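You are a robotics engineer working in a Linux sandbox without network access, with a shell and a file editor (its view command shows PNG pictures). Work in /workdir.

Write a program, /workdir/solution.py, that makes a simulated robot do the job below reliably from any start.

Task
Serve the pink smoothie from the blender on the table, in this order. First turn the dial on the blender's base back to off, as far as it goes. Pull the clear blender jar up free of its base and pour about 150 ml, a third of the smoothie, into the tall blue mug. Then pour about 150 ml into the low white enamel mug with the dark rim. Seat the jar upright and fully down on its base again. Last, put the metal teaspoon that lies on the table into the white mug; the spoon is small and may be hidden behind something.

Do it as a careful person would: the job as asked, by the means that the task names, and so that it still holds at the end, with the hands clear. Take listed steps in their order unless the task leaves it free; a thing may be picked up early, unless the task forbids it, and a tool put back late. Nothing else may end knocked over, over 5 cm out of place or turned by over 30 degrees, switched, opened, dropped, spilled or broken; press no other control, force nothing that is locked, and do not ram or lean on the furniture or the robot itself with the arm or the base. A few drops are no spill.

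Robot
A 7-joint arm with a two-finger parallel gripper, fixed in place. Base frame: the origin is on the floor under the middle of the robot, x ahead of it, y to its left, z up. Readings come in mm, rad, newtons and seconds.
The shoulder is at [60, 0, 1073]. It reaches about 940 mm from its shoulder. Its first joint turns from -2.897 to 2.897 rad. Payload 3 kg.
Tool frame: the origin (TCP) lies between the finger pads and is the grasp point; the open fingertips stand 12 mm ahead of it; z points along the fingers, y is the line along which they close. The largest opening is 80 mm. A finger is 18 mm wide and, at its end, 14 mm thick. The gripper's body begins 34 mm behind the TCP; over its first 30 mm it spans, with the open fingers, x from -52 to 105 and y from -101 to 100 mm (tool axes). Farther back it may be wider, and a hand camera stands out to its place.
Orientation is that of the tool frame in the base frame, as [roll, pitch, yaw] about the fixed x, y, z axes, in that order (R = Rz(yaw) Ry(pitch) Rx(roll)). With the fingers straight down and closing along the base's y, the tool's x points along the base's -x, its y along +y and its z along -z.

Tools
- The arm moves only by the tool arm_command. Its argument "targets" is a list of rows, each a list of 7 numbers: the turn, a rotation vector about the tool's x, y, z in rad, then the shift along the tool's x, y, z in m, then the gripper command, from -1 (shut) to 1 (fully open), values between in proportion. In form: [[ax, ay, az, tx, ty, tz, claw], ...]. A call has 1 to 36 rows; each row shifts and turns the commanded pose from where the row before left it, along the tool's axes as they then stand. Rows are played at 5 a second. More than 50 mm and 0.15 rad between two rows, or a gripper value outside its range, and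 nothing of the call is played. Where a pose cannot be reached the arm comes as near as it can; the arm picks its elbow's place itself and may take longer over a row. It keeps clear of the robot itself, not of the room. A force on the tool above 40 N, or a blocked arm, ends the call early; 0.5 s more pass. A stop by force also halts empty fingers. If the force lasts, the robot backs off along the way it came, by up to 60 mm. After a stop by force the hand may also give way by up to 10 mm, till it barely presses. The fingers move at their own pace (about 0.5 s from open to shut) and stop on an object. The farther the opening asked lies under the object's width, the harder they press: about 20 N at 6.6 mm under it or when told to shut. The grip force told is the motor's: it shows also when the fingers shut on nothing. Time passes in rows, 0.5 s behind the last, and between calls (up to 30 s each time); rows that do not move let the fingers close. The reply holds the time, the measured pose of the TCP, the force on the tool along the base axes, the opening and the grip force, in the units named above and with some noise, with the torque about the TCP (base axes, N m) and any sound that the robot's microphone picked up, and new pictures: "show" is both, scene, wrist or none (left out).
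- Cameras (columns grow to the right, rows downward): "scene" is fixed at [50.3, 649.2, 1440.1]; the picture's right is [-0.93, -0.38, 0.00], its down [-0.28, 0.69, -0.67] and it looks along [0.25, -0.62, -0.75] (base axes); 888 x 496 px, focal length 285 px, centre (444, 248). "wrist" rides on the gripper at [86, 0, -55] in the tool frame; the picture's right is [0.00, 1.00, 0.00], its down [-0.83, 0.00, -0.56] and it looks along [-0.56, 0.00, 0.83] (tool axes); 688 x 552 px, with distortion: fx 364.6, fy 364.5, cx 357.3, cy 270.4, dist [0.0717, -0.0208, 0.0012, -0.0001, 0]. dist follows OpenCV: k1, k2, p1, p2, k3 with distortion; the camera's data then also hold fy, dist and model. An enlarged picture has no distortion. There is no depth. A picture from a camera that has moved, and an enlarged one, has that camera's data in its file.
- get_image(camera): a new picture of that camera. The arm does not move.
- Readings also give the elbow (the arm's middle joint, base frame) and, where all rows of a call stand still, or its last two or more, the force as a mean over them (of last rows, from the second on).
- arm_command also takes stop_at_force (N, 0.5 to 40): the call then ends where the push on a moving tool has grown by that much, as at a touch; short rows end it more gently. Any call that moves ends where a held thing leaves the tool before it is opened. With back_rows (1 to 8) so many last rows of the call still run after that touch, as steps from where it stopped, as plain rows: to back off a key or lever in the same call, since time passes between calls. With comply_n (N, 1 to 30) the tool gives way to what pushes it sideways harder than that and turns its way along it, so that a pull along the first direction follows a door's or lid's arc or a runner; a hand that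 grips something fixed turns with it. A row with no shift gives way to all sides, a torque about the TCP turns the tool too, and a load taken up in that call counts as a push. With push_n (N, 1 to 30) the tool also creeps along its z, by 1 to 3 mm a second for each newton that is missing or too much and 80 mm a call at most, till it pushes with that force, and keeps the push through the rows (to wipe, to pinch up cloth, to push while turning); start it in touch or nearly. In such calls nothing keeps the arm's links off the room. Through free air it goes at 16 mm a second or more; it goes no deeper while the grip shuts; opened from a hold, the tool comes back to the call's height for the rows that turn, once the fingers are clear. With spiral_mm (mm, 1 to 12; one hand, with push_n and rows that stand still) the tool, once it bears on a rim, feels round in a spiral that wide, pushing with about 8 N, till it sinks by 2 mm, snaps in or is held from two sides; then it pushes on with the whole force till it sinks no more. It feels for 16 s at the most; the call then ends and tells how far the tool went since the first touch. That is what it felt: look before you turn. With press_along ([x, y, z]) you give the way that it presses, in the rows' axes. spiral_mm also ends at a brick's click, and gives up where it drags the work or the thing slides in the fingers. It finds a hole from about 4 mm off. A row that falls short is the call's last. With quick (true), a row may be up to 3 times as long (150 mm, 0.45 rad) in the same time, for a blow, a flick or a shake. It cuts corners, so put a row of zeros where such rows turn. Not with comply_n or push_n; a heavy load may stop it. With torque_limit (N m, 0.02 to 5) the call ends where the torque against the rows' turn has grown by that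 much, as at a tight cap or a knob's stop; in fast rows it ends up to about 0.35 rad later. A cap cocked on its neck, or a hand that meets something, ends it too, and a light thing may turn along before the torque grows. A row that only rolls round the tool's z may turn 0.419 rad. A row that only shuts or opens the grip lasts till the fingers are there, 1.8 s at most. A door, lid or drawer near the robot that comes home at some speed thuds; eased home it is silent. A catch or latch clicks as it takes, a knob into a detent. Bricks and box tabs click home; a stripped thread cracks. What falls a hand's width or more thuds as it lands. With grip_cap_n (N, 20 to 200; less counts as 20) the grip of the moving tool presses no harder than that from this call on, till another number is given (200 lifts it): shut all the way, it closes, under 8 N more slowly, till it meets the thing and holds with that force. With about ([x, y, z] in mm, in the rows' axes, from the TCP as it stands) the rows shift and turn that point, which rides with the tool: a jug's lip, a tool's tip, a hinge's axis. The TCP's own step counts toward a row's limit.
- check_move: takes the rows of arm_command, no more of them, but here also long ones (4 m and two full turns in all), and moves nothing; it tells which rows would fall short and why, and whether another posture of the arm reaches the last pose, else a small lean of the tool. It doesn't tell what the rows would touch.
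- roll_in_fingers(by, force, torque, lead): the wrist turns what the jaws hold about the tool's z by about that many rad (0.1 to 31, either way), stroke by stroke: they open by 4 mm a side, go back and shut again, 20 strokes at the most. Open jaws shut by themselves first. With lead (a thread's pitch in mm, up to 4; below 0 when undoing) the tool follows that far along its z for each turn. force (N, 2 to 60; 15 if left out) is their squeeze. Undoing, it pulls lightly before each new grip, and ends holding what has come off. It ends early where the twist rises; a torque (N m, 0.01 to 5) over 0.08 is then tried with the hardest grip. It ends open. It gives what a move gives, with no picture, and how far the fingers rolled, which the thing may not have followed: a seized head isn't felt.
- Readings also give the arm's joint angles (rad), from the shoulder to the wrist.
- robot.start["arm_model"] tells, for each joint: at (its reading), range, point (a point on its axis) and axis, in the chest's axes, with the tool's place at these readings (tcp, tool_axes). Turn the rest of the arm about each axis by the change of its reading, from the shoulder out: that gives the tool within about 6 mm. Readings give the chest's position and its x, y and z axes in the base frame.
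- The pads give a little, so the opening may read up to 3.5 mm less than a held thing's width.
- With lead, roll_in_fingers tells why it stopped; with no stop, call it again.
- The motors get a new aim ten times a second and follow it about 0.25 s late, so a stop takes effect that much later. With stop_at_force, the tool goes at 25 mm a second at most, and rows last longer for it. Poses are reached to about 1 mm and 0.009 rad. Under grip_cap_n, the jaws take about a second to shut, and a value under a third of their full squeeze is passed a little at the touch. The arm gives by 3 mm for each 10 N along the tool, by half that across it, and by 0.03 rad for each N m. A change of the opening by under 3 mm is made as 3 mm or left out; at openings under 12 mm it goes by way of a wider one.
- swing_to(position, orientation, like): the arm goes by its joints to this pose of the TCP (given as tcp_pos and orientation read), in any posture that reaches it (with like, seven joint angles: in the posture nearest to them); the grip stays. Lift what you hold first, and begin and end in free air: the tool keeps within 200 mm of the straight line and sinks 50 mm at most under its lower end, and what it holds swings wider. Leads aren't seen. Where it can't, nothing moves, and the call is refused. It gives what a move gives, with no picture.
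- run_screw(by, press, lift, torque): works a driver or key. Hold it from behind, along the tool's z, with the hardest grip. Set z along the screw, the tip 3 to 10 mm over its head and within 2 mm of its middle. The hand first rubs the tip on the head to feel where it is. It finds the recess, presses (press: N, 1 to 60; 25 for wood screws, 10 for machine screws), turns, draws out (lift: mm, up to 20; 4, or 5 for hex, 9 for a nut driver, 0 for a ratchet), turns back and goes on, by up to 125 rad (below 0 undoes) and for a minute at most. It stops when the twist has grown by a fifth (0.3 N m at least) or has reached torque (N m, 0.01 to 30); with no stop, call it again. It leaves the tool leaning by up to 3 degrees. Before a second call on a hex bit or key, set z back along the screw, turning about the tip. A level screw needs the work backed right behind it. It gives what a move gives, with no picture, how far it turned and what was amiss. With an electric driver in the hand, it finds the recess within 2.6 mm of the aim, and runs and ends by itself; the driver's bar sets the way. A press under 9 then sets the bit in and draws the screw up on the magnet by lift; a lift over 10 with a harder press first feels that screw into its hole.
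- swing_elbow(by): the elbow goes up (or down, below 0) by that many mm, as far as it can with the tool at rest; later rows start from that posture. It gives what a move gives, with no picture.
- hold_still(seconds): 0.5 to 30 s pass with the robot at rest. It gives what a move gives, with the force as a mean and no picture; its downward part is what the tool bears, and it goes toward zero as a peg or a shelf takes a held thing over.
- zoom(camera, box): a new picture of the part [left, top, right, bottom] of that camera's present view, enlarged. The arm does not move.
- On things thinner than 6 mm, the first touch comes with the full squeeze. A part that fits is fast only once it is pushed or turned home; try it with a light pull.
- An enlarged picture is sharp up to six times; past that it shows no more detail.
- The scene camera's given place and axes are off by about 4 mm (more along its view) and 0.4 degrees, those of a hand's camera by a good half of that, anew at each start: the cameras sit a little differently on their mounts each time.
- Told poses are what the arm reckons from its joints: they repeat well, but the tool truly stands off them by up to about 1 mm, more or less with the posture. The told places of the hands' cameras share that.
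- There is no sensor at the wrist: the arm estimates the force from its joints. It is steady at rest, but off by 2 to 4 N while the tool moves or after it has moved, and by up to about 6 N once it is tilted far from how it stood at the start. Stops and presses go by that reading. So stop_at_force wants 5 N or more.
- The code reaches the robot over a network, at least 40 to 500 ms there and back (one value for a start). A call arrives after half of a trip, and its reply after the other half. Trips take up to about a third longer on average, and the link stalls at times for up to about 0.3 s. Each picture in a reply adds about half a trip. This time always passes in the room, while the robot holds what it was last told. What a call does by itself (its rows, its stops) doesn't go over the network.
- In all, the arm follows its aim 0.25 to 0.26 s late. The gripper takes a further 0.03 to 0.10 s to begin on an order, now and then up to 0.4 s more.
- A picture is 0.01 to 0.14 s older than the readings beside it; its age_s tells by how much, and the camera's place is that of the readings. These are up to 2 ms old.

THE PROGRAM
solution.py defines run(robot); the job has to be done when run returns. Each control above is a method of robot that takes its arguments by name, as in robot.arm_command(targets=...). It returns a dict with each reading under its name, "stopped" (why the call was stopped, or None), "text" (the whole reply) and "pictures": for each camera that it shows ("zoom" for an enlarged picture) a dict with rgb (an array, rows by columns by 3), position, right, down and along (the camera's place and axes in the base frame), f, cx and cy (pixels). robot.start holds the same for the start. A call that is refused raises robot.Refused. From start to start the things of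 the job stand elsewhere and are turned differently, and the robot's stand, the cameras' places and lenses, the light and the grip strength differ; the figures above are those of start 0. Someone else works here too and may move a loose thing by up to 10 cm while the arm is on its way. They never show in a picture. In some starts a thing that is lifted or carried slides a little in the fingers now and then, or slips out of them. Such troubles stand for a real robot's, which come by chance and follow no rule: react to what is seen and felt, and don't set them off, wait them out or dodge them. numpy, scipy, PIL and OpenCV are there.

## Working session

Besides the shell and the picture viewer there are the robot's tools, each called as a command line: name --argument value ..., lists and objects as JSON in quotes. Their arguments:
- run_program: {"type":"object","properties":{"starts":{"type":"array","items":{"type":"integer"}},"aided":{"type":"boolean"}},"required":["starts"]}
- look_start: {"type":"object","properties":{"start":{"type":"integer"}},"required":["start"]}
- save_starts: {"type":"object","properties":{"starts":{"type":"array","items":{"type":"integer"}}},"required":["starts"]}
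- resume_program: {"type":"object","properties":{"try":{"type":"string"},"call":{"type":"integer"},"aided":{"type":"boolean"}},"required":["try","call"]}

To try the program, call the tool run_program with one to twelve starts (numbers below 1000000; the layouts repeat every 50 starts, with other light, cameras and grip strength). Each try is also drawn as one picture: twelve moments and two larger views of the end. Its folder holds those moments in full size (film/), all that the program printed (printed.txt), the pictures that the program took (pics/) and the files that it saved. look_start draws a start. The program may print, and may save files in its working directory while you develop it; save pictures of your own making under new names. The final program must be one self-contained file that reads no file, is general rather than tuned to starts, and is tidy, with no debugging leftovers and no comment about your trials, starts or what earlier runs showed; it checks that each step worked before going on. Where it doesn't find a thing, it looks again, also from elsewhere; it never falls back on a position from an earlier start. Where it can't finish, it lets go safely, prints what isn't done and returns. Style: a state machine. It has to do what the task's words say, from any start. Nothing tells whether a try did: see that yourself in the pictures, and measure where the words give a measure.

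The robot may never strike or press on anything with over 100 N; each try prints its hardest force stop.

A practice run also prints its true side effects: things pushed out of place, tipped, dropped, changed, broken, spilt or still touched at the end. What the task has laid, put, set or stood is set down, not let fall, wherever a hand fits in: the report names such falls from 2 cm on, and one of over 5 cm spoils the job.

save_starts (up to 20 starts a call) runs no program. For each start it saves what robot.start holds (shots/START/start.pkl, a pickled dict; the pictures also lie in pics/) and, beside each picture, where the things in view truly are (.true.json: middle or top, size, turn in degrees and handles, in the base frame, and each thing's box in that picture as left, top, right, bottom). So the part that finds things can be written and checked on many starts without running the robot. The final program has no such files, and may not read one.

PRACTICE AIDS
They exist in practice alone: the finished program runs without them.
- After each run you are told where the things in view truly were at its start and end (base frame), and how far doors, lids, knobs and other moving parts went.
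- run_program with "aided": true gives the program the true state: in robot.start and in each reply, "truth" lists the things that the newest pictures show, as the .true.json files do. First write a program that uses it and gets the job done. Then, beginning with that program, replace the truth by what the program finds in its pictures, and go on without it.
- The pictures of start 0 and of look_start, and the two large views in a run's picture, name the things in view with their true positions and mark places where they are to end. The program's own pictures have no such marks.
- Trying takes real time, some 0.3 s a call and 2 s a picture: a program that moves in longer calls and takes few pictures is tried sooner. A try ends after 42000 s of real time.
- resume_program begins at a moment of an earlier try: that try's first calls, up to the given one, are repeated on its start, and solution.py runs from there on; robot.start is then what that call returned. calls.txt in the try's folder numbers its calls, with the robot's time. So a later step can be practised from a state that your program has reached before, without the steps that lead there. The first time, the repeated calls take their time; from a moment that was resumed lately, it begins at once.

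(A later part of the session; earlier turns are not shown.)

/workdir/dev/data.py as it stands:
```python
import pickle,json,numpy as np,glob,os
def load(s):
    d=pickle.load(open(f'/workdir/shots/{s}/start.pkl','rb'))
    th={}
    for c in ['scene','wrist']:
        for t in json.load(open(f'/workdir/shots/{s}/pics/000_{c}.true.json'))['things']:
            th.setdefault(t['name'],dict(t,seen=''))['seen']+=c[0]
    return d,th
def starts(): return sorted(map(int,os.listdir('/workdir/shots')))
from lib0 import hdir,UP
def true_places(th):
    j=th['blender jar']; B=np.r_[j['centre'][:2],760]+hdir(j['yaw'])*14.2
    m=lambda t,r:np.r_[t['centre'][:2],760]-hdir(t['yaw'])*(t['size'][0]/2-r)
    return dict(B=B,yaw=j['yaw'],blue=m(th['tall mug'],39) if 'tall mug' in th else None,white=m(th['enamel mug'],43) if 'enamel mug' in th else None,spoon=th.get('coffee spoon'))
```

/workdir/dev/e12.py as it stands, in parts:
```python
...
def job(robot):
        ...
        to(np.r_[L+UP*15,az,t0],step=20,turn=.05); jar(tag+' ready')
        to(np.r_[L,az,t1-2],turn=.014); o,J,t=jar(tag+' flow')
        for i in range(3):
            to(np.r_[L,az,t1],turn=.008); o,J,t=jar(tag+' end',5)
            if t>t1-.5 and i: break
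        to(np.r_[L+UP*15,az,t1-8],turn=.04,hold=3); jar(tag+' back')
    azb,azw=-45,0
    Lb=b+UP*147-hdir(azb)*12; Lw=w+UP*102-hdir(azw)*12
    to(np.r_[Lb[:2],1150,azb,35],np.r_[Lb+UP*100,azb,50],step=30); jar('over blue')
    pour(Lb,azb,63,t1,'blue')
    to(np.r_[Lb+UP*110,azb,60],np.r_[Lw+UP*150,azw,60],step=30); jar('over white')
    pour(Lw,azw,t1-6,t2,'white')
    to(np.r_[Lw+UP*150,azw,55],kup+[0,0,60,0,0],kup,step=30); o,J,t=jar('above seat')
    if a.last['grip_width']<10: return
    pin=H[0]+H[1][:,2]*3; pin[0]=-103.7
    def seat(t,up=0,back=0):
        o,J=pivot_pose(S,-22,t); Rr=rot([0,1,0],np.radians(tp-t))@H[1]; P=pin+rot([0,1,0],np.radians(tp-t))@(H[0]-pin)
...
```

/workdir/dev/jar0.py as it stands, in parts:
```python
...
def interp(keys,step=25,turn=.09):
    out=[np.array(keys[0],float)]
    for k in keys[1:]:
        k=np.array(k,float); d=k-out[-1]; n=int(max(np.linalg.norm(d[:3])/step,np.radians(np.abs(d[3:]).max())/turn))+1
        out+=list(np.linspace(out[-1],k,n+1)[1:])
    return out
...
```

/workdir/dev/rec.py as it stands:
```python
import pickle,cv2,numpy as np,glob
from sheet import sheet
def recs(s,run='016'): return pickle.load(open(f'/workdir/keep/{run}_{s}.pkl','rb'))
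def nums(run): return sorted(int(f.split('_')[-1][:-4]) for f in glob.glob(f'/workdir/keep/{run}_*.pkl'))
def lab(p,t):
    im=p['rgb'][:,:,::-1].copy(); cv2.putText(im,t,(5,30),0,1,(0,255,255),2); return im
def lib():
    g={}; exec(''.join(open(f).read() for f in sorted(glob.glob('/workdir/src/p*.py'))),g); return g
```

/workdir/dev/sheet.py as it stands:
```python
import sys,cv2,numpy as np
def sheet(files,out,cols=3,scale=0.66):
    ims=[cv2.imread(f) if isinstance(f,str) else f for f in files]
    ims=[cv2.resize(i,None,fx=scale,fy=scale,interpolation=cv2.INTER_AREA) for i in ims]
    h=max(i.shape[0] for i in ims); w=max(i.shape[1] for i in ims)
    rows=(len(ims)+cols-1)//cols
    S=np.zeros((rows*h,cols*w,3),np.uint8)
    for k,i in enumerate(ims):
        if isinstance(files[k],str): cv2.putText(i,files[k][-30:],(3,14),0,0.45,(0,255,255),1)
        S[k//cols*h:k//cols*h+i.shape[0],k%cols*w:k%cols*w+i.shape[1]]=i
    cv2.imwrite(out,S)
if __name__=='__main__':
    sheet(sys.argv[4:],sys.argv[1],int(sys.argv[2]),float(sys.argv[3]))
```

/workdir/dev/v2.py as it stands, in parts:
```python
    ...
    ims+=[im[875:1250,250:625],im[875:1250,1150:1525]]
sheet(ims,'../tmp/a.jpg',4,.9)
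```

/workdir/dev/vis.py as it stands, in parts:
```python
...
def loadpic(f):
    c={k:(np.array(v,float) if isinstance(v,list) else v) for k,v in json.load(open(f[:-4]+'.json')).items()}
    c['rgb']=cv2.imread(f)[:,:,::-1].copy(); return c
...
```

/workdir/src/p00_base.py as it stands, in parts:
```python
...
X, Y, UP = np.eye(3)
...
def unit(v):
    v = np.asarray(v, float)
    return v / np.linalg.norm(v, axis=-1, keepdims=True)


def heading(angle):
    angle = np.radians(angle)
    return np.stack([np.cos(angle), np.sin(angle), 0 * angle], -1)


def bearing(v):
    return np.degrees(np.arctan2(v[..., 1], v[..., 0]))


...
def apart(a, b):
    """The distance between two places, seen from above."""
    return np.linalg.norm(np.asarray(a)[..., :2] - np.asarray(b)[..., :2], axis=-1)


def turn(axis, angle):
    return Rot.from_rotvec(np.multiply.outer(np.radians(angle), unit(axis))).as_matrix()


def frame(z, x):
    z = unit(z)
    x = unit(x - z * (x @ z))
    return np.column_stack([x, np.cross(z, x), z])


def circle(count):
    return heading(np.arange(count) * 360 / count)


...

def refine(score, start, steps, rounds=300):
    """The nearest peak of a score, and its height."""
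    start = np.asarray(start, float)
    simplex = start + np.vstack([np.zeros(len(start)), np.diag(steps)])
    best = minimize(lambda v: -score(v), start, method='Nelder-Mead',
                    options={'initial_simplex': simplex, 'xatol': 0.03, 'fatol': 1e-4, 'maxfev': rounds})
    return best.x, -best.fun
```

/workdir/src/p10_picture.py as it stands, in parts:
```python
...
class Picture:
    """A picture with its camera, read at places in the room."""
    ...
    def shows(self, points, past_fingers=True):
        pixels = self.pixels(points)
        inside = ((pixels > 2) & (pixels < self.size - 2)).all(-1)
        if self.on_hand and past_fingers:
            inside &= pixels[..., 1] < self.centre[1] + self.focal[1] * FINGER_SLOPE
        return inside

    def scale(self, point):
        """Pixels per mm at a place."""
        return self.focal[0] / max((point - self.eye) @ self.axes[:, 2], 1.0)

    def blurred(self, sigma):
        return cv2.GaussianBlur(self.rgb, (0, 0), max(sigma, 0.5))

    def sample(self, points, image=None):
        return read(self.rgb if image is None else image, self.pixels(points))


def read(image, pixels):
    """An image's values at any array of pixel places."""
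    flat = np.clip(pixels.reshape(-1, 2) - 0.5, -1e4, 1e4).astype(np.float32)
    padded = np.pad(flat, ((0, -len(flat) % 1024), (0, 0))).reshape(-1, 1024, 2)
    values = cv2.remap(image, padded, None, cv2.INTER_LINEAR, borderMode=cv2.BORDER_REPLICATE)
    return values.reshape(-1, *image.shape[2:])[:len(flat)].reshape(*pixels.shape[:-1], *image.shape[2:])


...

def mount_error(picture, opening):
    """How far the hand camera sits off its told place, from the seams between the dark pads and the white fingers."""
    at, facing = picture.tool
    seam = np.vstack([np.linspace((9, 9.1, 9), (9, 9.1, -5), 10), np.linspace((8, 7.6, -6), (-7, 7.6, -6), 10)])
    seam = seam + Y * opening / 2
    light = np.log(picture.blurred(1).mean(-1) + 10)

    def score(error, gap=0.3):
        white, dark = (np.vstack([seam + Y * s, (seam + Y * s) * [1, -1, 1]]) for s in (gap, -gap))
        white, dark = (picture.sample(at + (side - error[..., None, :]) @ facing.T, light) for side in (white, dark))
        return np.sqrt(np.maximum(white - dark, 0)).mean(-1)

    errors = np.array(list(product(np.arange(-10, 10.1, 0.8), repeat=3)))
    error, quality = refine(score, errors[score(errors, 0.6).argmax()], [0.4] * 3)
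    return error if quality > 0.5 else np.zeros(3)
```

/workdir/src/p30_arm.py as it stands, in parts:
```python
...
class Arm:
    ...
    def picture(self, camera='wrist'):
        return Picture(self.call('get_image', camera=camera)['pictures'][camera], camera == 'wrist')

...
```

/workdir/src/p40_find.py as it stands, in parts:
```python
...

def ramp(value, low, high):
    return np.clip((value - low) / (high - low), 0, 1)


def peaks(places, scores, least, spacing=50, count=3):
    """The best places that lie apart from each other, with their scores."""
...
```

View /workdir/tmp/a.jpg

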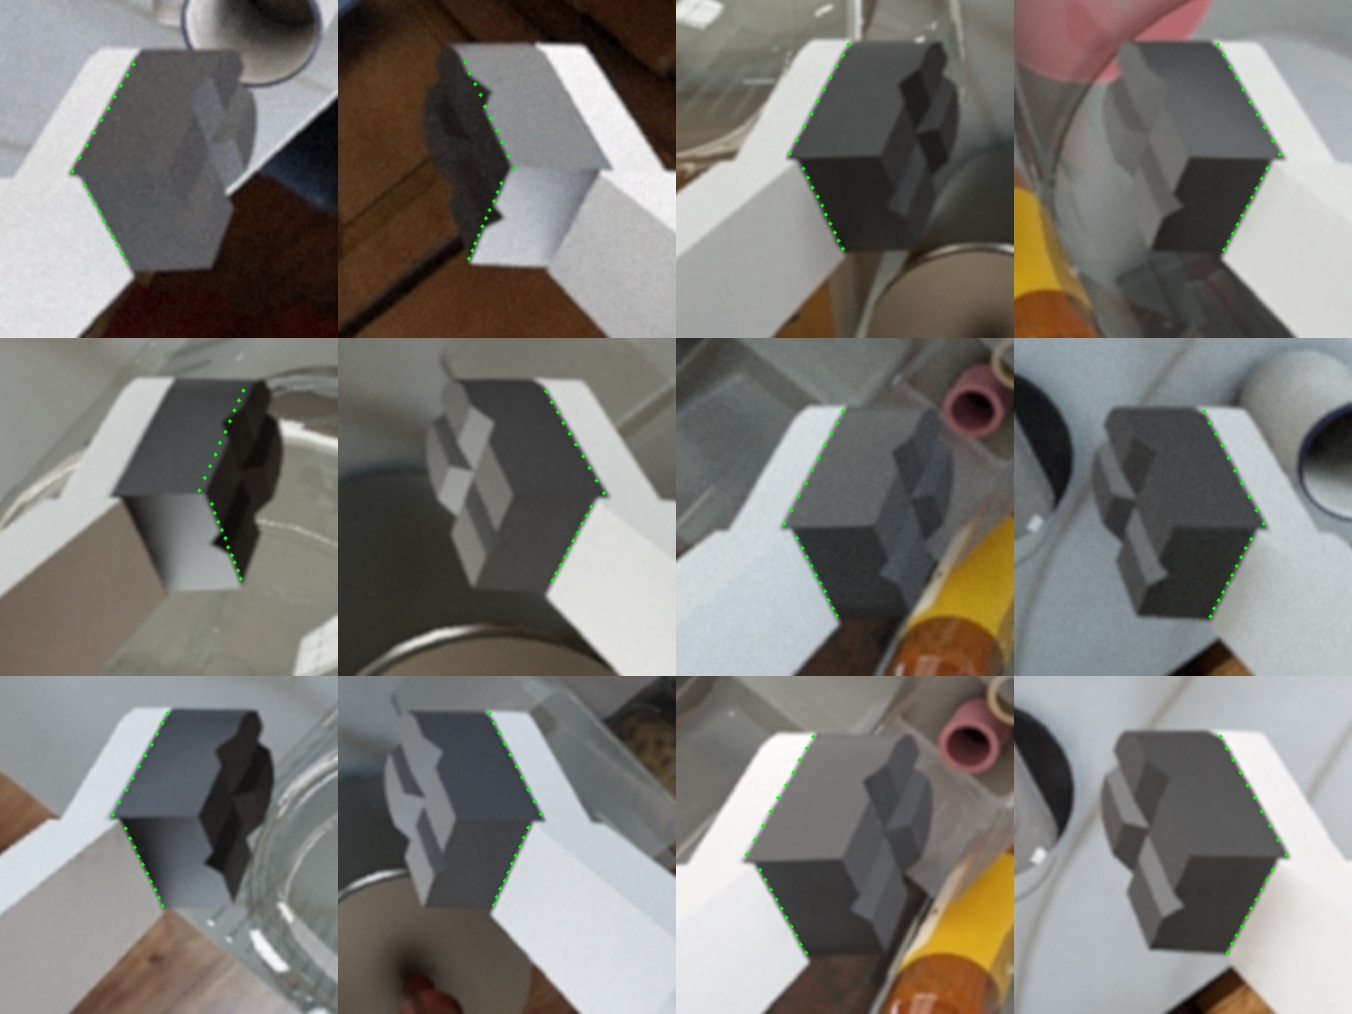

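```bash
cd /workdir/src; python3 - <<'E'
s=open('p10_picture.py').read()
i=s.index('def mount_error')
s=s[:i]+'''def mount_error(picture, opening):
    """How far the hand camera sits off its told place, from the seams between the white fingers and their dark pads."""
    at, facing = picture.tool
    seam = np.vstack([np.linspace((9, 9.1, 9), (9, 9.1, -5), 14), np.linspace((8, 7.6, -6), (-7, 7.6, -6), 7)])
    seam = seam + Y * opening / 2
    light = picture.blurred(1).mean(-1)

    def score(error, gap=0.3):
        white, dark = (np.vstack([seam + Y * s, (seam + Y * s) * [1, -1, 1]]) for s in (gap, -gap))
        white, dark = (picture.sample(at + (side - error[..., None, :]) @ facing.T, light) for side in (white, dark))
        return (np.tanh((white - dark) / 80) * ramp(white, 60, 200)).mean(-1)

    errors = np.array(list(product(np.arange(-10, 10.1, 0.8), repeat=3)))
    return refine(score, errors[score(errors, 0.6).argmax()], [0.4] * 3)[0]


'''
open('p10_picture.py','w').write(s)
s=open('p40_find.py').read()
r='''def ramp(value, low, high):
    return np.clip((value - low) / (high - low), 0, 1)


'''
open('p40_find.py','w').write(s.replace(r,''))
s=open('p00_base.py').read()
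open('p00_base.py','w').write(s.replace('def refine(',r+'def refine('))
E
cd ../dev; cat > v3.py <<'E'
from rec import *
globals().update(lib())
from data import true_places
from vis import loadpic
np.set_printoptions(suppress=True,precision=1,linewidth=200)
M={}
for s in nums('017'):
    D={t:p for t,p,T in recs(s,'017')}
    e=np.array([mount_error(Picture(D[t]),80) for t in ('over0','over-65','over65','dial','blue','spoon','white')]); M[s]=np.median(e,0); print(s,M[s],np.abs(e-M[s]).max(1))
for s in nums('016'):
    M[s]=mount_error(Picture(loadpic(f'/workdir/runs/016_start{s}/pics/000_wrist.png')),80); print(s,M[s])
pickle.dump(M,open('/workdir/keep/mount.pk','wb'))
prof=lambda z:np.interp(z,(0,55,105,165,195,223),(49.5,60,63,66,67,74))
a,z=np.meshgrid(np.arange(-90,-30,.15),np.arange(223,20,-.2)); W=heading(a)*prof(z)[...,None]+UP*z[...,None]
ims=[]
for s in (3,5):
    p,T=[(p,T) for t,p,T in recs(s,'017') if t=='dial'][0]; L=true_places(T)
    ims.append(Picture(p,True,M[s]).sample(L['B']+UP*135+W@turn(UP,L['yaw']-30).T))
for s,tag in ((150,'over blue'),(300,'over blue')):
    p,x=[(p,T) for t,p,T in recs(s) if t==tag][0]
    ims.append(Picture(p,True,M[s]).sample(x[0]+W@x[1].T))
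im=np.hstack(ims)[:,:,::-1].astype(np.uint8).copy()
for zz in range(30,223,10): cv2.putText(im,str(zz),(0,(223-zz)*5+4),0,.4,(0,255,0)); [cv2.circle(im,(int(k*400+(aa+90)/.15),(223-zz)*5),1,(0,255,0),-1) for k in range(4) for aa in range(-90,-30,10)]
cv2.imwrite('../tmp/a.jpg',im)
E
python3 v3.py
```

```text
1 [-1.9  0.2  1.3] [0.1 0.  0.1 0.  0.1 0.1 0.2]
2 [ 4.9 -2.2 -4.8] [0.  0.1 0.1 0.  0.  0.1 0.2]
3 [1.6 2.4 0. ] [0.  0.1 0.2 0.  0.  0.1 0.1]
4 [ 3.2 -0.5 -1.1] [0.  0.2 0.1 0.  0.1 0.  0. ]
5 [ 3.5  1.7 -6.6] [0.1 0.  0.2 0.1 0.1 0.  0.1]
7 [-1.9 -1.3 -0. ] [0.  0.1 0.1 0.  0.2 0.1 0.1]
11 [-2.6  0.2  0.6] [0.  0.1 0.  0.1 0.1 0.  0.1]
12 [ 2.  -1.6  2. ] [0.1 0.1 0.  0.1 0.  0.1 0.1]
13 [-2.6 -1.3  1. ] [0.  0.  0.  0.1 0.1 0.  0. ]
19 [-0.4 -1.6 -2.3] [0.  0.2 0.2 0.1 0.1 0.1 0. ]
22 [-3.2 -0.4  0.7] [0.1 0.  0.  0.  0.1 0.1 0. ]
29 [-3.6  0.6  3.9] [0.  0.1 0.1 0.  0.2 0.1 0.1]
0 [-0.7 -0.8  0.6]
50 [-1.9  0.6  0.8]
100 [-0.7 -0.2 -0.5]
150 [-2.3 -0.4  1.1]
200 [0.7 1.1 3.3]
250 [ 1.5  0.7 -1.4]
300 [ 1.1 -2.1  0.9]
350 [ 1.  -0.  -1.7]
```

View /workdir/tmp/a.jpg

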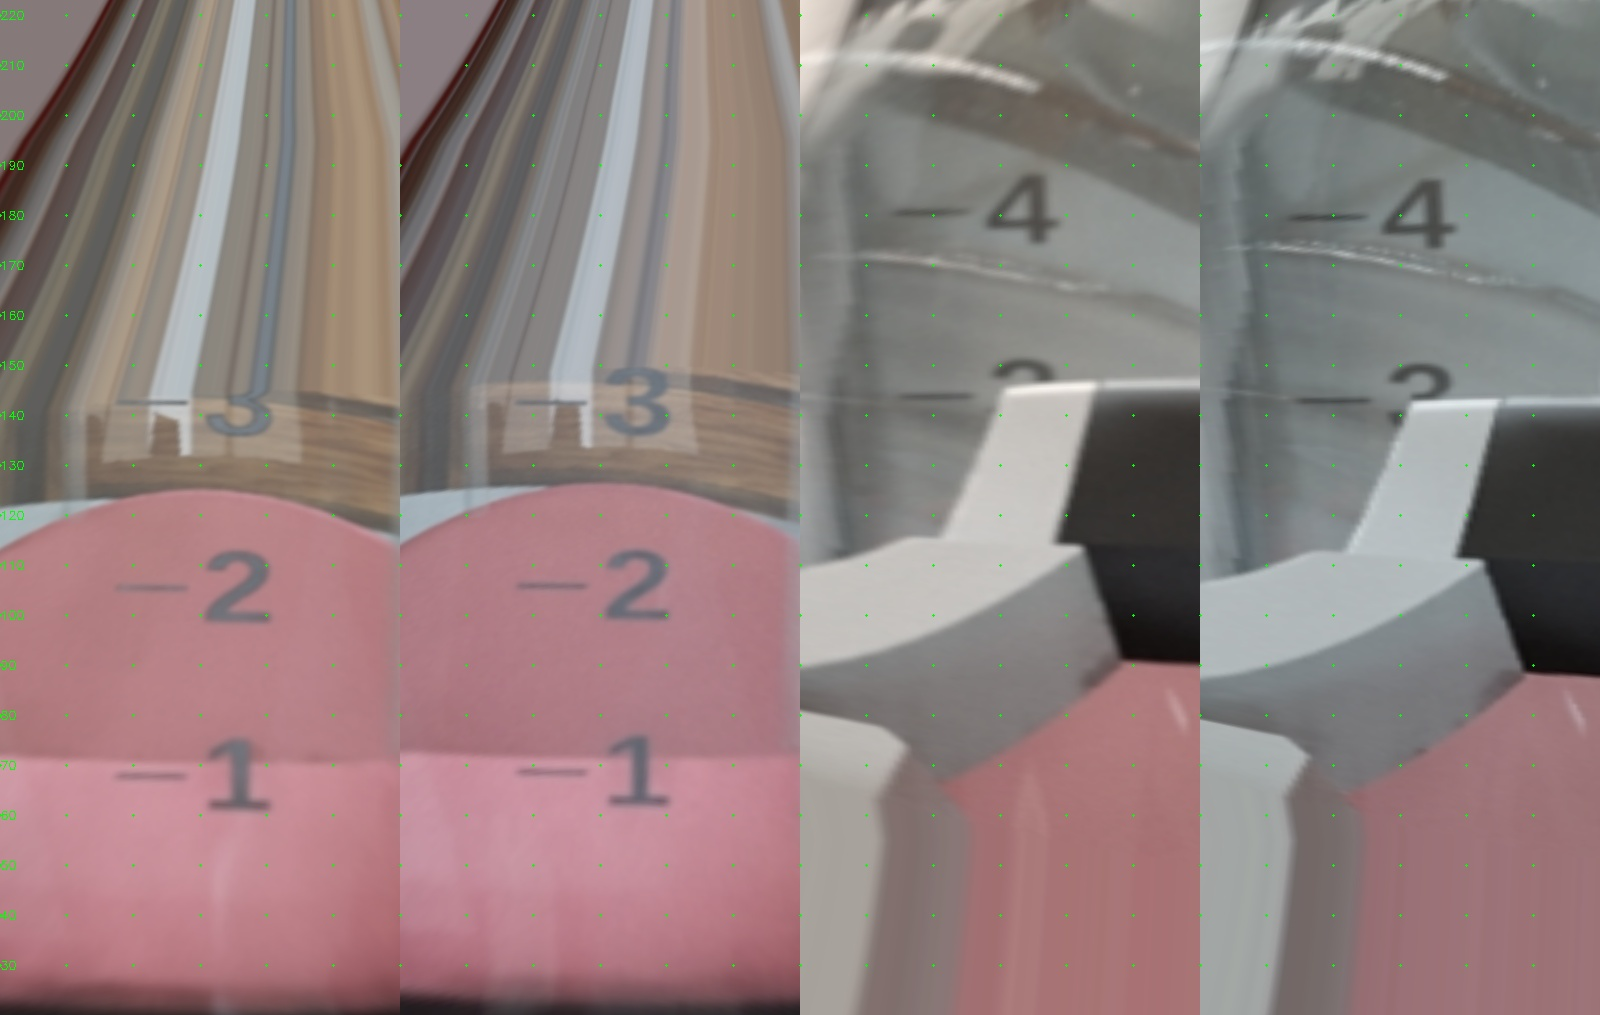

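```bash
cd /workdir/dev; cat > v4.py <<'E'
from rec import *
globals().update(lib())
from data import true_places
M=pickle.load(open('/workdir/keep/mount.pk','rb'))
x,z=np.meshgrid(np.arange(-125,-35,.25),np.arange(235,40,-.25)); W=X*x[...,None]+UP*z[...,None]
ims=[]
for s in nums('017'):
  for t,p,T in recs(s,'017'):
    if t in('over0','over0z','dial','spoon','blue'):
      L=true_places(T); P=Picture(p,True,M[s]); Q=L['B']+UP*135+W@turn(UP,L['yaw']-30).T
      e=unit(P.eye-Q[300,100])@heading(L['yaw']+60)
      if P.shows(Q[::50,::50],False)[1:,:5].all(): ims.append((abs(e)*P.scale(Q[300,100]),s,t,P.sample(Q)))
ims.sort(key=lambda v:-v[0]); print([v[:3] for v in ims[:4]])
im=np.hstack([v[3] for v in ims[:4]])[:,:,::-1].astype(np.uint8).copy()
for zz in range(50,235,10): cv2.putText(im,str(zz),(0,(235-zz)*4+4),0,.4,(0,255,0)); [cv2.circle(im,(k*360+(aa+125)*4,(235-zz)*4),1,(0,255,0),-1) for k in range(4) for aa in range(-120,-35,10)]
cv2.imwrite('../tmp/a.jpg',im)
E
python3 v4.py
```

```text
[(np.float64(0.7600627681997069), 11, 'over0'), (np.float64(0.7162383170374522), 7, 'over0'), (np.float64(0.7127562178446737), 29, 'over0'), (np.float64(0.7053752518145994), 13, 'over0')]
```

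View /workdir/tmp/a.jpg

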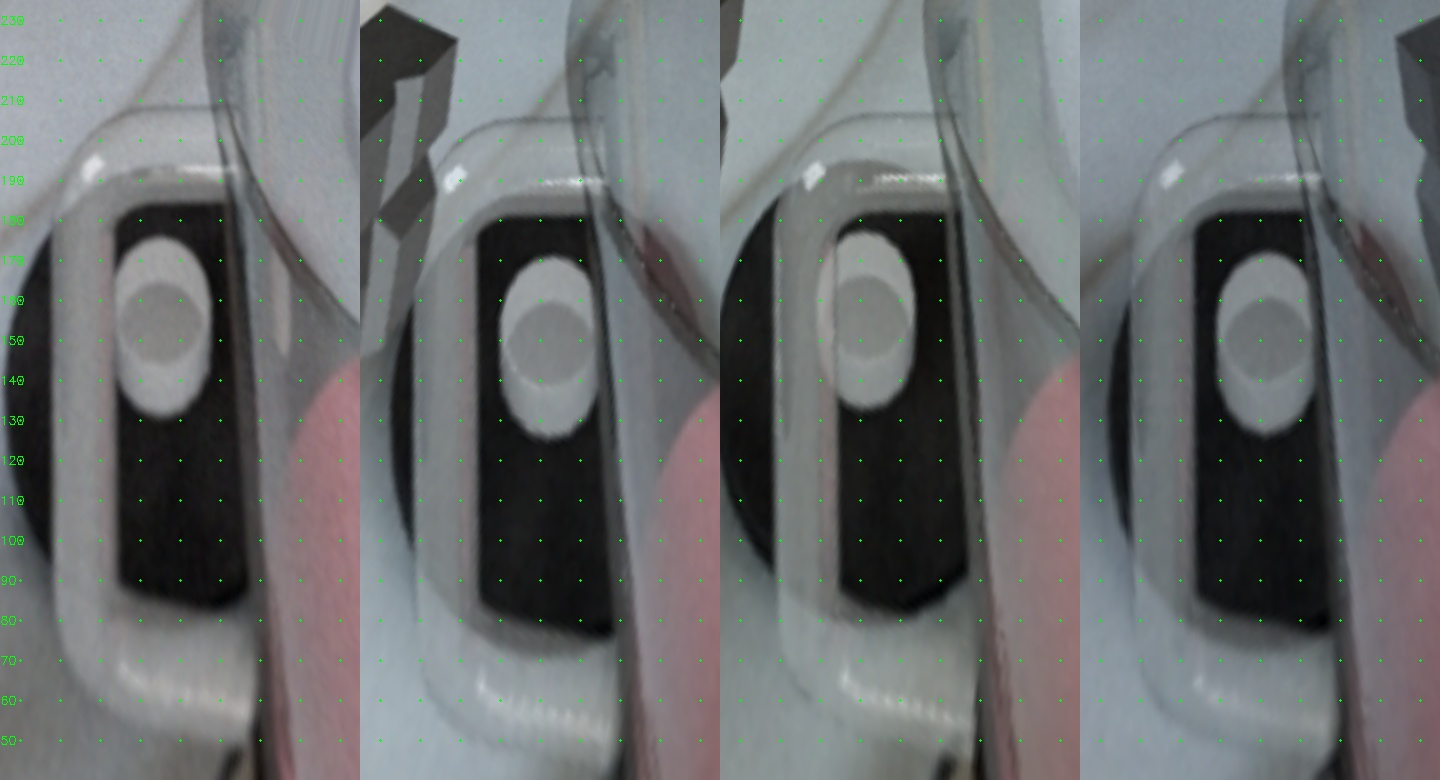

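```bash
cd /workdir/src; cat > p35_jar.py <<'E'
# ---------------------------------------------------------------- the jar
# Its frame: the origin under the middle of its foot, z up along its axis, x away from its handle.

SEAT = 135.0  # of the jar's foot over the table
JAR_HEIGHT = 223.0
BAR = -103.7  # x of the handle's upright bar
LIP = np.array([73.0, 0.0, JAR_HEIGHT])
MODEL = dict(rim_r=73.0, rim_z=223.0, wall=0.0, bar=7.6, cap_x=-96.5, cap_z=191.5, mark_a=0.0, mark_r=0.0, mark_z=0.0)


def wall(height):
    return np.interp(height, (0, 55, 105, 165, 195, 223), (49.5, 60, 63, 66, 67, 74))


def bore(height):
    return wall(height) - 3


def jar_axes(way, tilt):
    return turn(UP, way) @ turn(Y, tilt)


def jar_marks():
    """Points on the strokes of the jar's scale."""
    strokes = [((-72, z), (-63, z)) for z in (68, 105.5, 143, 180.5)]
    strokes += [((-52.3, 174.5), (-52.3, 186.5)), ((-53.3, 186), (-58.3, 178)), ((-58, 177.5), (-50, 177.5))]
    way, z = np.vstack([np.linspace(a, b, 6) for a, b in strokes]).T
    return heading(way + MODEL['mark_a']) * (wall(z)[:, None] + MODEL['mark_r']) + UP * (z[:, None] + MODEL['mark_z'])


def jar_outline(eye):
    """Points on the jar's outline as seen from places in its frame, and the outline's direction at each."""
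    count = len(eye)
    ring = circle(48)
    rim = np.broadcast_to([ring * MODEL['rim_r'] + UP * MODEL['rim_z'], np.cross(UP, ring)], (count, 2, 48, 3))
    parts = [(rim[:, 0], rim[:, 1])]
    z = np.linspace(70, 195, 14)
    slope = (wall(z + 8) - wall(z - 8)) / 16
    graze = np.degrees(np.arccos(np.clip((wall(z) + slope * (eye[:, 2:] - z)) / apart(eye, UP)[:, None], -1, 1)))
    across = unit(np.cross(UP, eye - X * BAR))[:, None]
    for side in (1, -1):
        out = heading(bearing(eye)[:, None] + side * graze)
        parts.append((out * (wall(z)[:, None] + MODEL['wall']) + UP * z[:, None], out * slope[:, None] + UP))
        bar = X * BAR + UP * np.linspace(90, 178, 12)[:, None] + across * side * MODEL['bar']
        parts.append((bar, np.broadcast_to(UP, bar.shape)))
    bend = np.array([MODEL['cap_x'], 0, MODEL['cap_z']])
    above = unit(np.cross(eye - bend, across[:, 0]))[:, None]
    cos, sin, _ = heading(np.linspace(25, 155, 10)).T[..., None]
    parts.append((bend + (across * cos + above * sin) * MODEL['bar'], above * cos - across * sin))
    return (np.concatenate(part, 1) for part in zip(*parts))


class JarSight:
    """Tells how well poses of the clear jar agree with the edges and dark strokes in a picture."""

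    def __init__(self, picture, near):
        self.picture = picture
        self.grain = grain = max(0.7, 0.35 * picture.scale(near))
        colour = np.log(picture.blurred(grain) + 25)
        dx, dy = (cv2.Sobel(colour, -1, *order) * grain / 8 for order in ((1, 0), (0, 1)))
        xx, yy, xy = (cv2.GaussianBlur(m.sum(-1), (0, 0), grain) for m in (dx * dx, dy * dy, dx * dy))
        norm = (xx + yy + cv2.GaussianBlur(xx + yy, (0, 0), 3 * grain)) / 2 + 1e-4
        light = colour.mean(-1)
        disc = cv2.getStructuringElement(cv2.MORPH_ELLIPSE, (int(4 * grain) * 2 + 1,) * 2)
        dark = ramp(cv2.morphologyEx(light, cv2.MORPH_BLACKHAT, disc), 0.03, 0.3)
        self.field = np.dstack([(yy - xx) / norm, -2 * xy / norm, dark - cv2.blur(dark, (25, 25))]).astype(np.float32)

    def softened(self, blur):
        return cv2.GaussianBlur(self.field, (0, 0), blur * self.grain) if blur else self.field

    def agreement(self, feet, axes, field):
        picture = self.picture
        points, along = (p @ axes.transpose(0, 2, 1) for p in
                         jar_outline(np.einsum('ni,nij->nj', picture.eye - feet, axes)))
        points, marks = feet[:, None] + points, feet[:, None] + jar_marks() @ axes.transpose(0, 2, 1)
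        pixels = picture.pixels(points)
        dx, dy = np.moveaxis(unit(picture.pixels(points + along) - pixels + 1e-9), -1, 0)
        values = read(field, pixels)
        edges = (values[..., 0] * (dx * dx - dy * dy) + values[..., 1] * 2 * dx * dy) * picture.shows(points)
        strokes = picture.sample(marks, field)[..., 2] * picture.shows(marks)
        return (edges.sum(1) + 1.5 * strokes.sum(1)) / 100

    def search(self, poses_of, guess, spread, rng):
        """The values near a guess whose pose agrees best, and how well it does."""
        def rate(values, field):
            return self.agreement(*poses_of(values), field) - 0.004 * (((values - guess) / spread) ** 2).sum(1)

        values = guess + rng.normal(size=(4000, len(guess))) * spread * rng.uniform(0.1, 1.3, (4000, 1))
        for blur, scatter in ((4, 0.2), (2.5, 0.12), (1.5, 0.07), (0, 0.03), (0, 0.01)):
            best = values[np.argsort(-rate(values, self.softened(blur)))[:40]]
            mixes = best[rng.integers(40, size=(3, 800))]
            values = np.vstack([best, mixes[0] + 0.3 * (mixes[1] - mixes[2]) * (rng.random((800, 1)) < 0.6)
                                + rng.normal(size=mixes[0].shape) * spread * scatter])
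        scores = rate(values, self.field)
        return values[scores.argmax()], scores.max()


def propped_lean(height, depth):
    """The lean at which the handle's lower corner rests on the hand's body, for a pinch at this height and depth."""
    return 53.5 - 1.25 * (height - 125.3) + 0.011 * (height - 125.3) ** 2 + 0.85 * (depth + 0.7)


def jar_in_hand(values):
    """The jar's poses in the tool's frame.

    The values: the pinch's height on the jar, the bar's way out of the pads' middle, the tool's lean past the propped
    one, the jar's twist about the bar, its pry between the pads and its shift across them.
    """
    height, depth, lean, twist, pry, shift = np.moveaxis(np.asarray(values, float), -1, 0)
    lean = lean + propped_lean(height, depth)
    bar_axes = turn(UP, pry) @ turn(Y, 90 - lean) @ turn(Y, 0) @ np.diag([-1.0, -1.0, 1.0]) @ turn(Y, 0)
    bar_axes = turn(UP, pry) @ turn(Y, -lean) @ frame(X, UP)
    axes = bar_axes @ turn(UP, twist)
    pinch = UP * 3 + bar_axes[..., 0] * depth[..., None] + Y * shift[..., None]
    return pinch - axes[..., 0] * BAR - axes[..., 2] * height[..., None], axes


E
python3 - <<'E'
s=open('p35_jar.py').read()
s=s.replace("    bar_axes = turn(UP, pry) @ turn(Y, 90 - lean) @ turn(Y, 0) @ np.diag([-1.0, -1.0, 1.0]) @ turn(Y, 0)\n","")
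open('p35_jar.py','w').write(s)
E
cd ../dev; cat > v5.py <<'E'
from rec import *
import time,sys
globals().update(G:=lib())
np.set_printoptions(suppress=True,precision=1,linewidth=200)
M=pickle.load(open('/workdir/keep/mount.pk','rb'))
def in_hand(o,J,p,R):
    u=J[:,2]@R; rel=np.degrees(np.arctan2(u[2],u[0])); pry=np.degrees(np.arcsin(u[1]))
    z=R[:,2]@J; psi=np.degrees(np.arctan2(z[1],z[0])); c=(p+R[:,2]*3-o)@J
    d=(o+J@[-103.7,0,c[2]]-p-R[:,2]*3)@R
    return np.array([c[2],d[2]*u[0]-d[0]*u[2],rel,psi,pry])
def cases(starts=(0,50,100,150,300,350)):
  for s in starts:
    for tag,p,x in recs(s):
        if x and tag not in('shut','seated','lifted'): yield s,tag,Picture(p,True,M[s]),x
def fit(P,guess=(126,0,0,0,0,0),spread=(5,4,2,10,.7,.4)):
    at,R=P.tool; S=JarSight(P,at+R@[80,0,100])
    def poses(v): f,a=jar_in_hand(v); return at+f@R.T,R@a
    v,q=S.search(poses,np.array(guess,float),np.array(spread,float),np.random.default_rng(0)); f,a=poses(v[None]); return v,q,f[0],a[0],S
def draw(P,f,a):
    im=cv2.resize(P.rgb[:,:,::-1].astype(np.uint8),None,fx=2,fy=2,interpolation=cv2.INTER_CUBIC)
    pts,_=jar_outline(((P.eye-f)@a)[None])
    for u in P.pixels(f+np.vstack([pts[0],jar_marks()])@a.T)*2: cv2.circle(im,(int(u[0]),int(u[1])),1,(0,255,0),-1)
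    return im
if __name__=='__main__':
  ims=[]
  for k,(s,tag,P,x) in enumerate(cases((100,150,350))):
    if k%2: continue
    t=time.time(); v,q,f,a,S=fit(P); tr=in_hand(*x); e=in_hand(f,a,*P.tool)
    print(s,tag.ljust(12),'%.2f'%q,'true',tr,'err',e-tr,'tilt %.1f'%(np.degrees(np.arccos(a[2,2])-np.arccos(x[1][2,2]))),'lip',f+a@LIP-x[0]-x[1]@LIP,'%.1fs'%(time.time()-t))
    if k%6==0: ims.append(draw(P,f,a)[280:800,400:1040])
  sheet(ims[:6],'../tmp/a.jpg',3,.8)
E
python3 v5.py
```

```text
100 over blue    0.39 true [124.5   3.6  56.8 -23.7  -0.6] err [ 2.2 -1.4 -0.4  1.1  0.5] tilt -0.5 lip [-2.2 -0.1  0.9] 0.4s
100 blue flow    0.60 true [123.6   3.7  57.1 -22.9  -0.2] err [ 2.7  1.6 -1.   1.2  0.2] tilt -0.9 lip [-1.6 -1.9 -0.6] 0.3s
100 blue end     0.65 true [123.6   3.6  57.4 -21.9   0.5] err [ 0.8  0.6 -0.5 -0.1 -0.7] tilt -0.1 lip [-1.5 -0.9 -1.3] 0.3s
100 over white   0.45 true [124.7   3.8  57.1 -23.   -0.3] err [ 0.9 -0.7 -0.4  0.1  0.2] tilt -0.4 lip [-0.6  1.   0.7] 0.3s
100 white flow   0.44 true [123.6   3.7  57.2 -23.   -0.1] err [ 0.3  1.4 -0.3 -0.8  0.2] tilt -0.3 lip [ 0.7  3.7 -1.7] 0.4s
100 white end    0.41 true [123.9   3.8  57.  -22.5   0.1] err [ 3.1 -1.2 -0.9 -0.1 -0.3] tilt -0.7 lip [-1.8  1.4  1.2] 0.4s
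100 above seat   0.35 true [124.1   3.4  57.4 -22.8  -0.1] err [ 0.9  0.3 -0.3  0.8 -0.1] tilt -0.2 lip [-1.2 -2.3 -0.7] 0.4s
150 blue ready   0.71 true [124.9  -0.6  53.8  -0.2  -0. ] err [ 0.8  0.4 -0.7  1.   0.3] tilt -0.7 lip [-1.3 -2.8  1. ] 0.4s
150 blue end     0.80 true [124.8  -0.4  53.5  -0.4   0.1] err [ 1.6  1.2 -0.8  1.   0.1] tilt -0.8 lip [-1.6 -2.7 -0.7] 0.4s
150 blue back    0.75 true [124.8  -0.4  53.5   1.3   1.2] err [ 0.6  0.4 -0.4 -0.9 -1.1] tilt -0.5 lip [-0.3 -0.8  0.2] 0.4s
150 white ready  0.58 true [124.7  -0.1  53.5   0.5   0.6] err [ 1.5  0.4 -0.7 -0.1 -0.7] tilt -0.8 lip [ 0.6 -1.   0.7] 0.4s
150 white end    0.52 true [124.9  -0.2  53.4  -0.2   0.2] err [ 0.4  0.3 -0.2  0.5 -0.1] tilt -0.2 lip [-0.2 -2.1 -0.1] 0.4s
150 white back   0.58 true [125.5  -0.   53.4   0.3   0.6] err [ 0.6  0.3 -0.6  0.  -0.7] tilt -0.7 lip [ 0.9 -1.3  0.5] 0.4s
350 over blue    0.69 true [128.2  -0.8  50.   -0.2  -0.7] err [ 1.6  1.3 -0.6  2.   0.8] tilt -0.5 lip [-4.4 -3.3 -1.2] 0.4s
350 blue flow    0.82 true [127.6  -0.8  50.4   2.    0.9] err [ 1.2  1.4 -0.5 -0.4 -0.9] tilt -0.6 lip [-1.1 -1.9 -0.9] 0.4s
350 blue end     0.81 true [127.8  -0.6  50.2   1.3   0.6] err [ 0.8  1.3 -0.4  0.4 -0.6] tilt -0.4 lip [-1.9 -2.6 -1.1] 0.4s
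350 over white   0.51 true [128.   -0.8  50.1   0.1  -0.4] err [-0.7  2.   0.   1.5  0.2] tilt 0.0 lip [ 1.2 -4.  -1.9] 0.4s
350 white flow   0.59 true [127.9  -0.8  49.9   1.8   1. ] err [-0.4  1.4  0.5 -0.4 -1.2] tilt 0.5 lip [-0.9 -1.4 -2.9] 0.4s
350 white end    0.63 true [127.9  -0.8  49.6   1.1   0.4] err [-0.5  1.6  0.7  0.3 -0.6] tilt 0.7 lip [-1.5 -2.1 -3.4] 0.4s
350 above seat   0.53 true [127.7  -0.3  50.2  -0.6  -1. ] err [-0.2  0.8  0.1  2.   0.8] tilt 0.1 lip [-1.2 -5.4 -1. ] 0.4s
```

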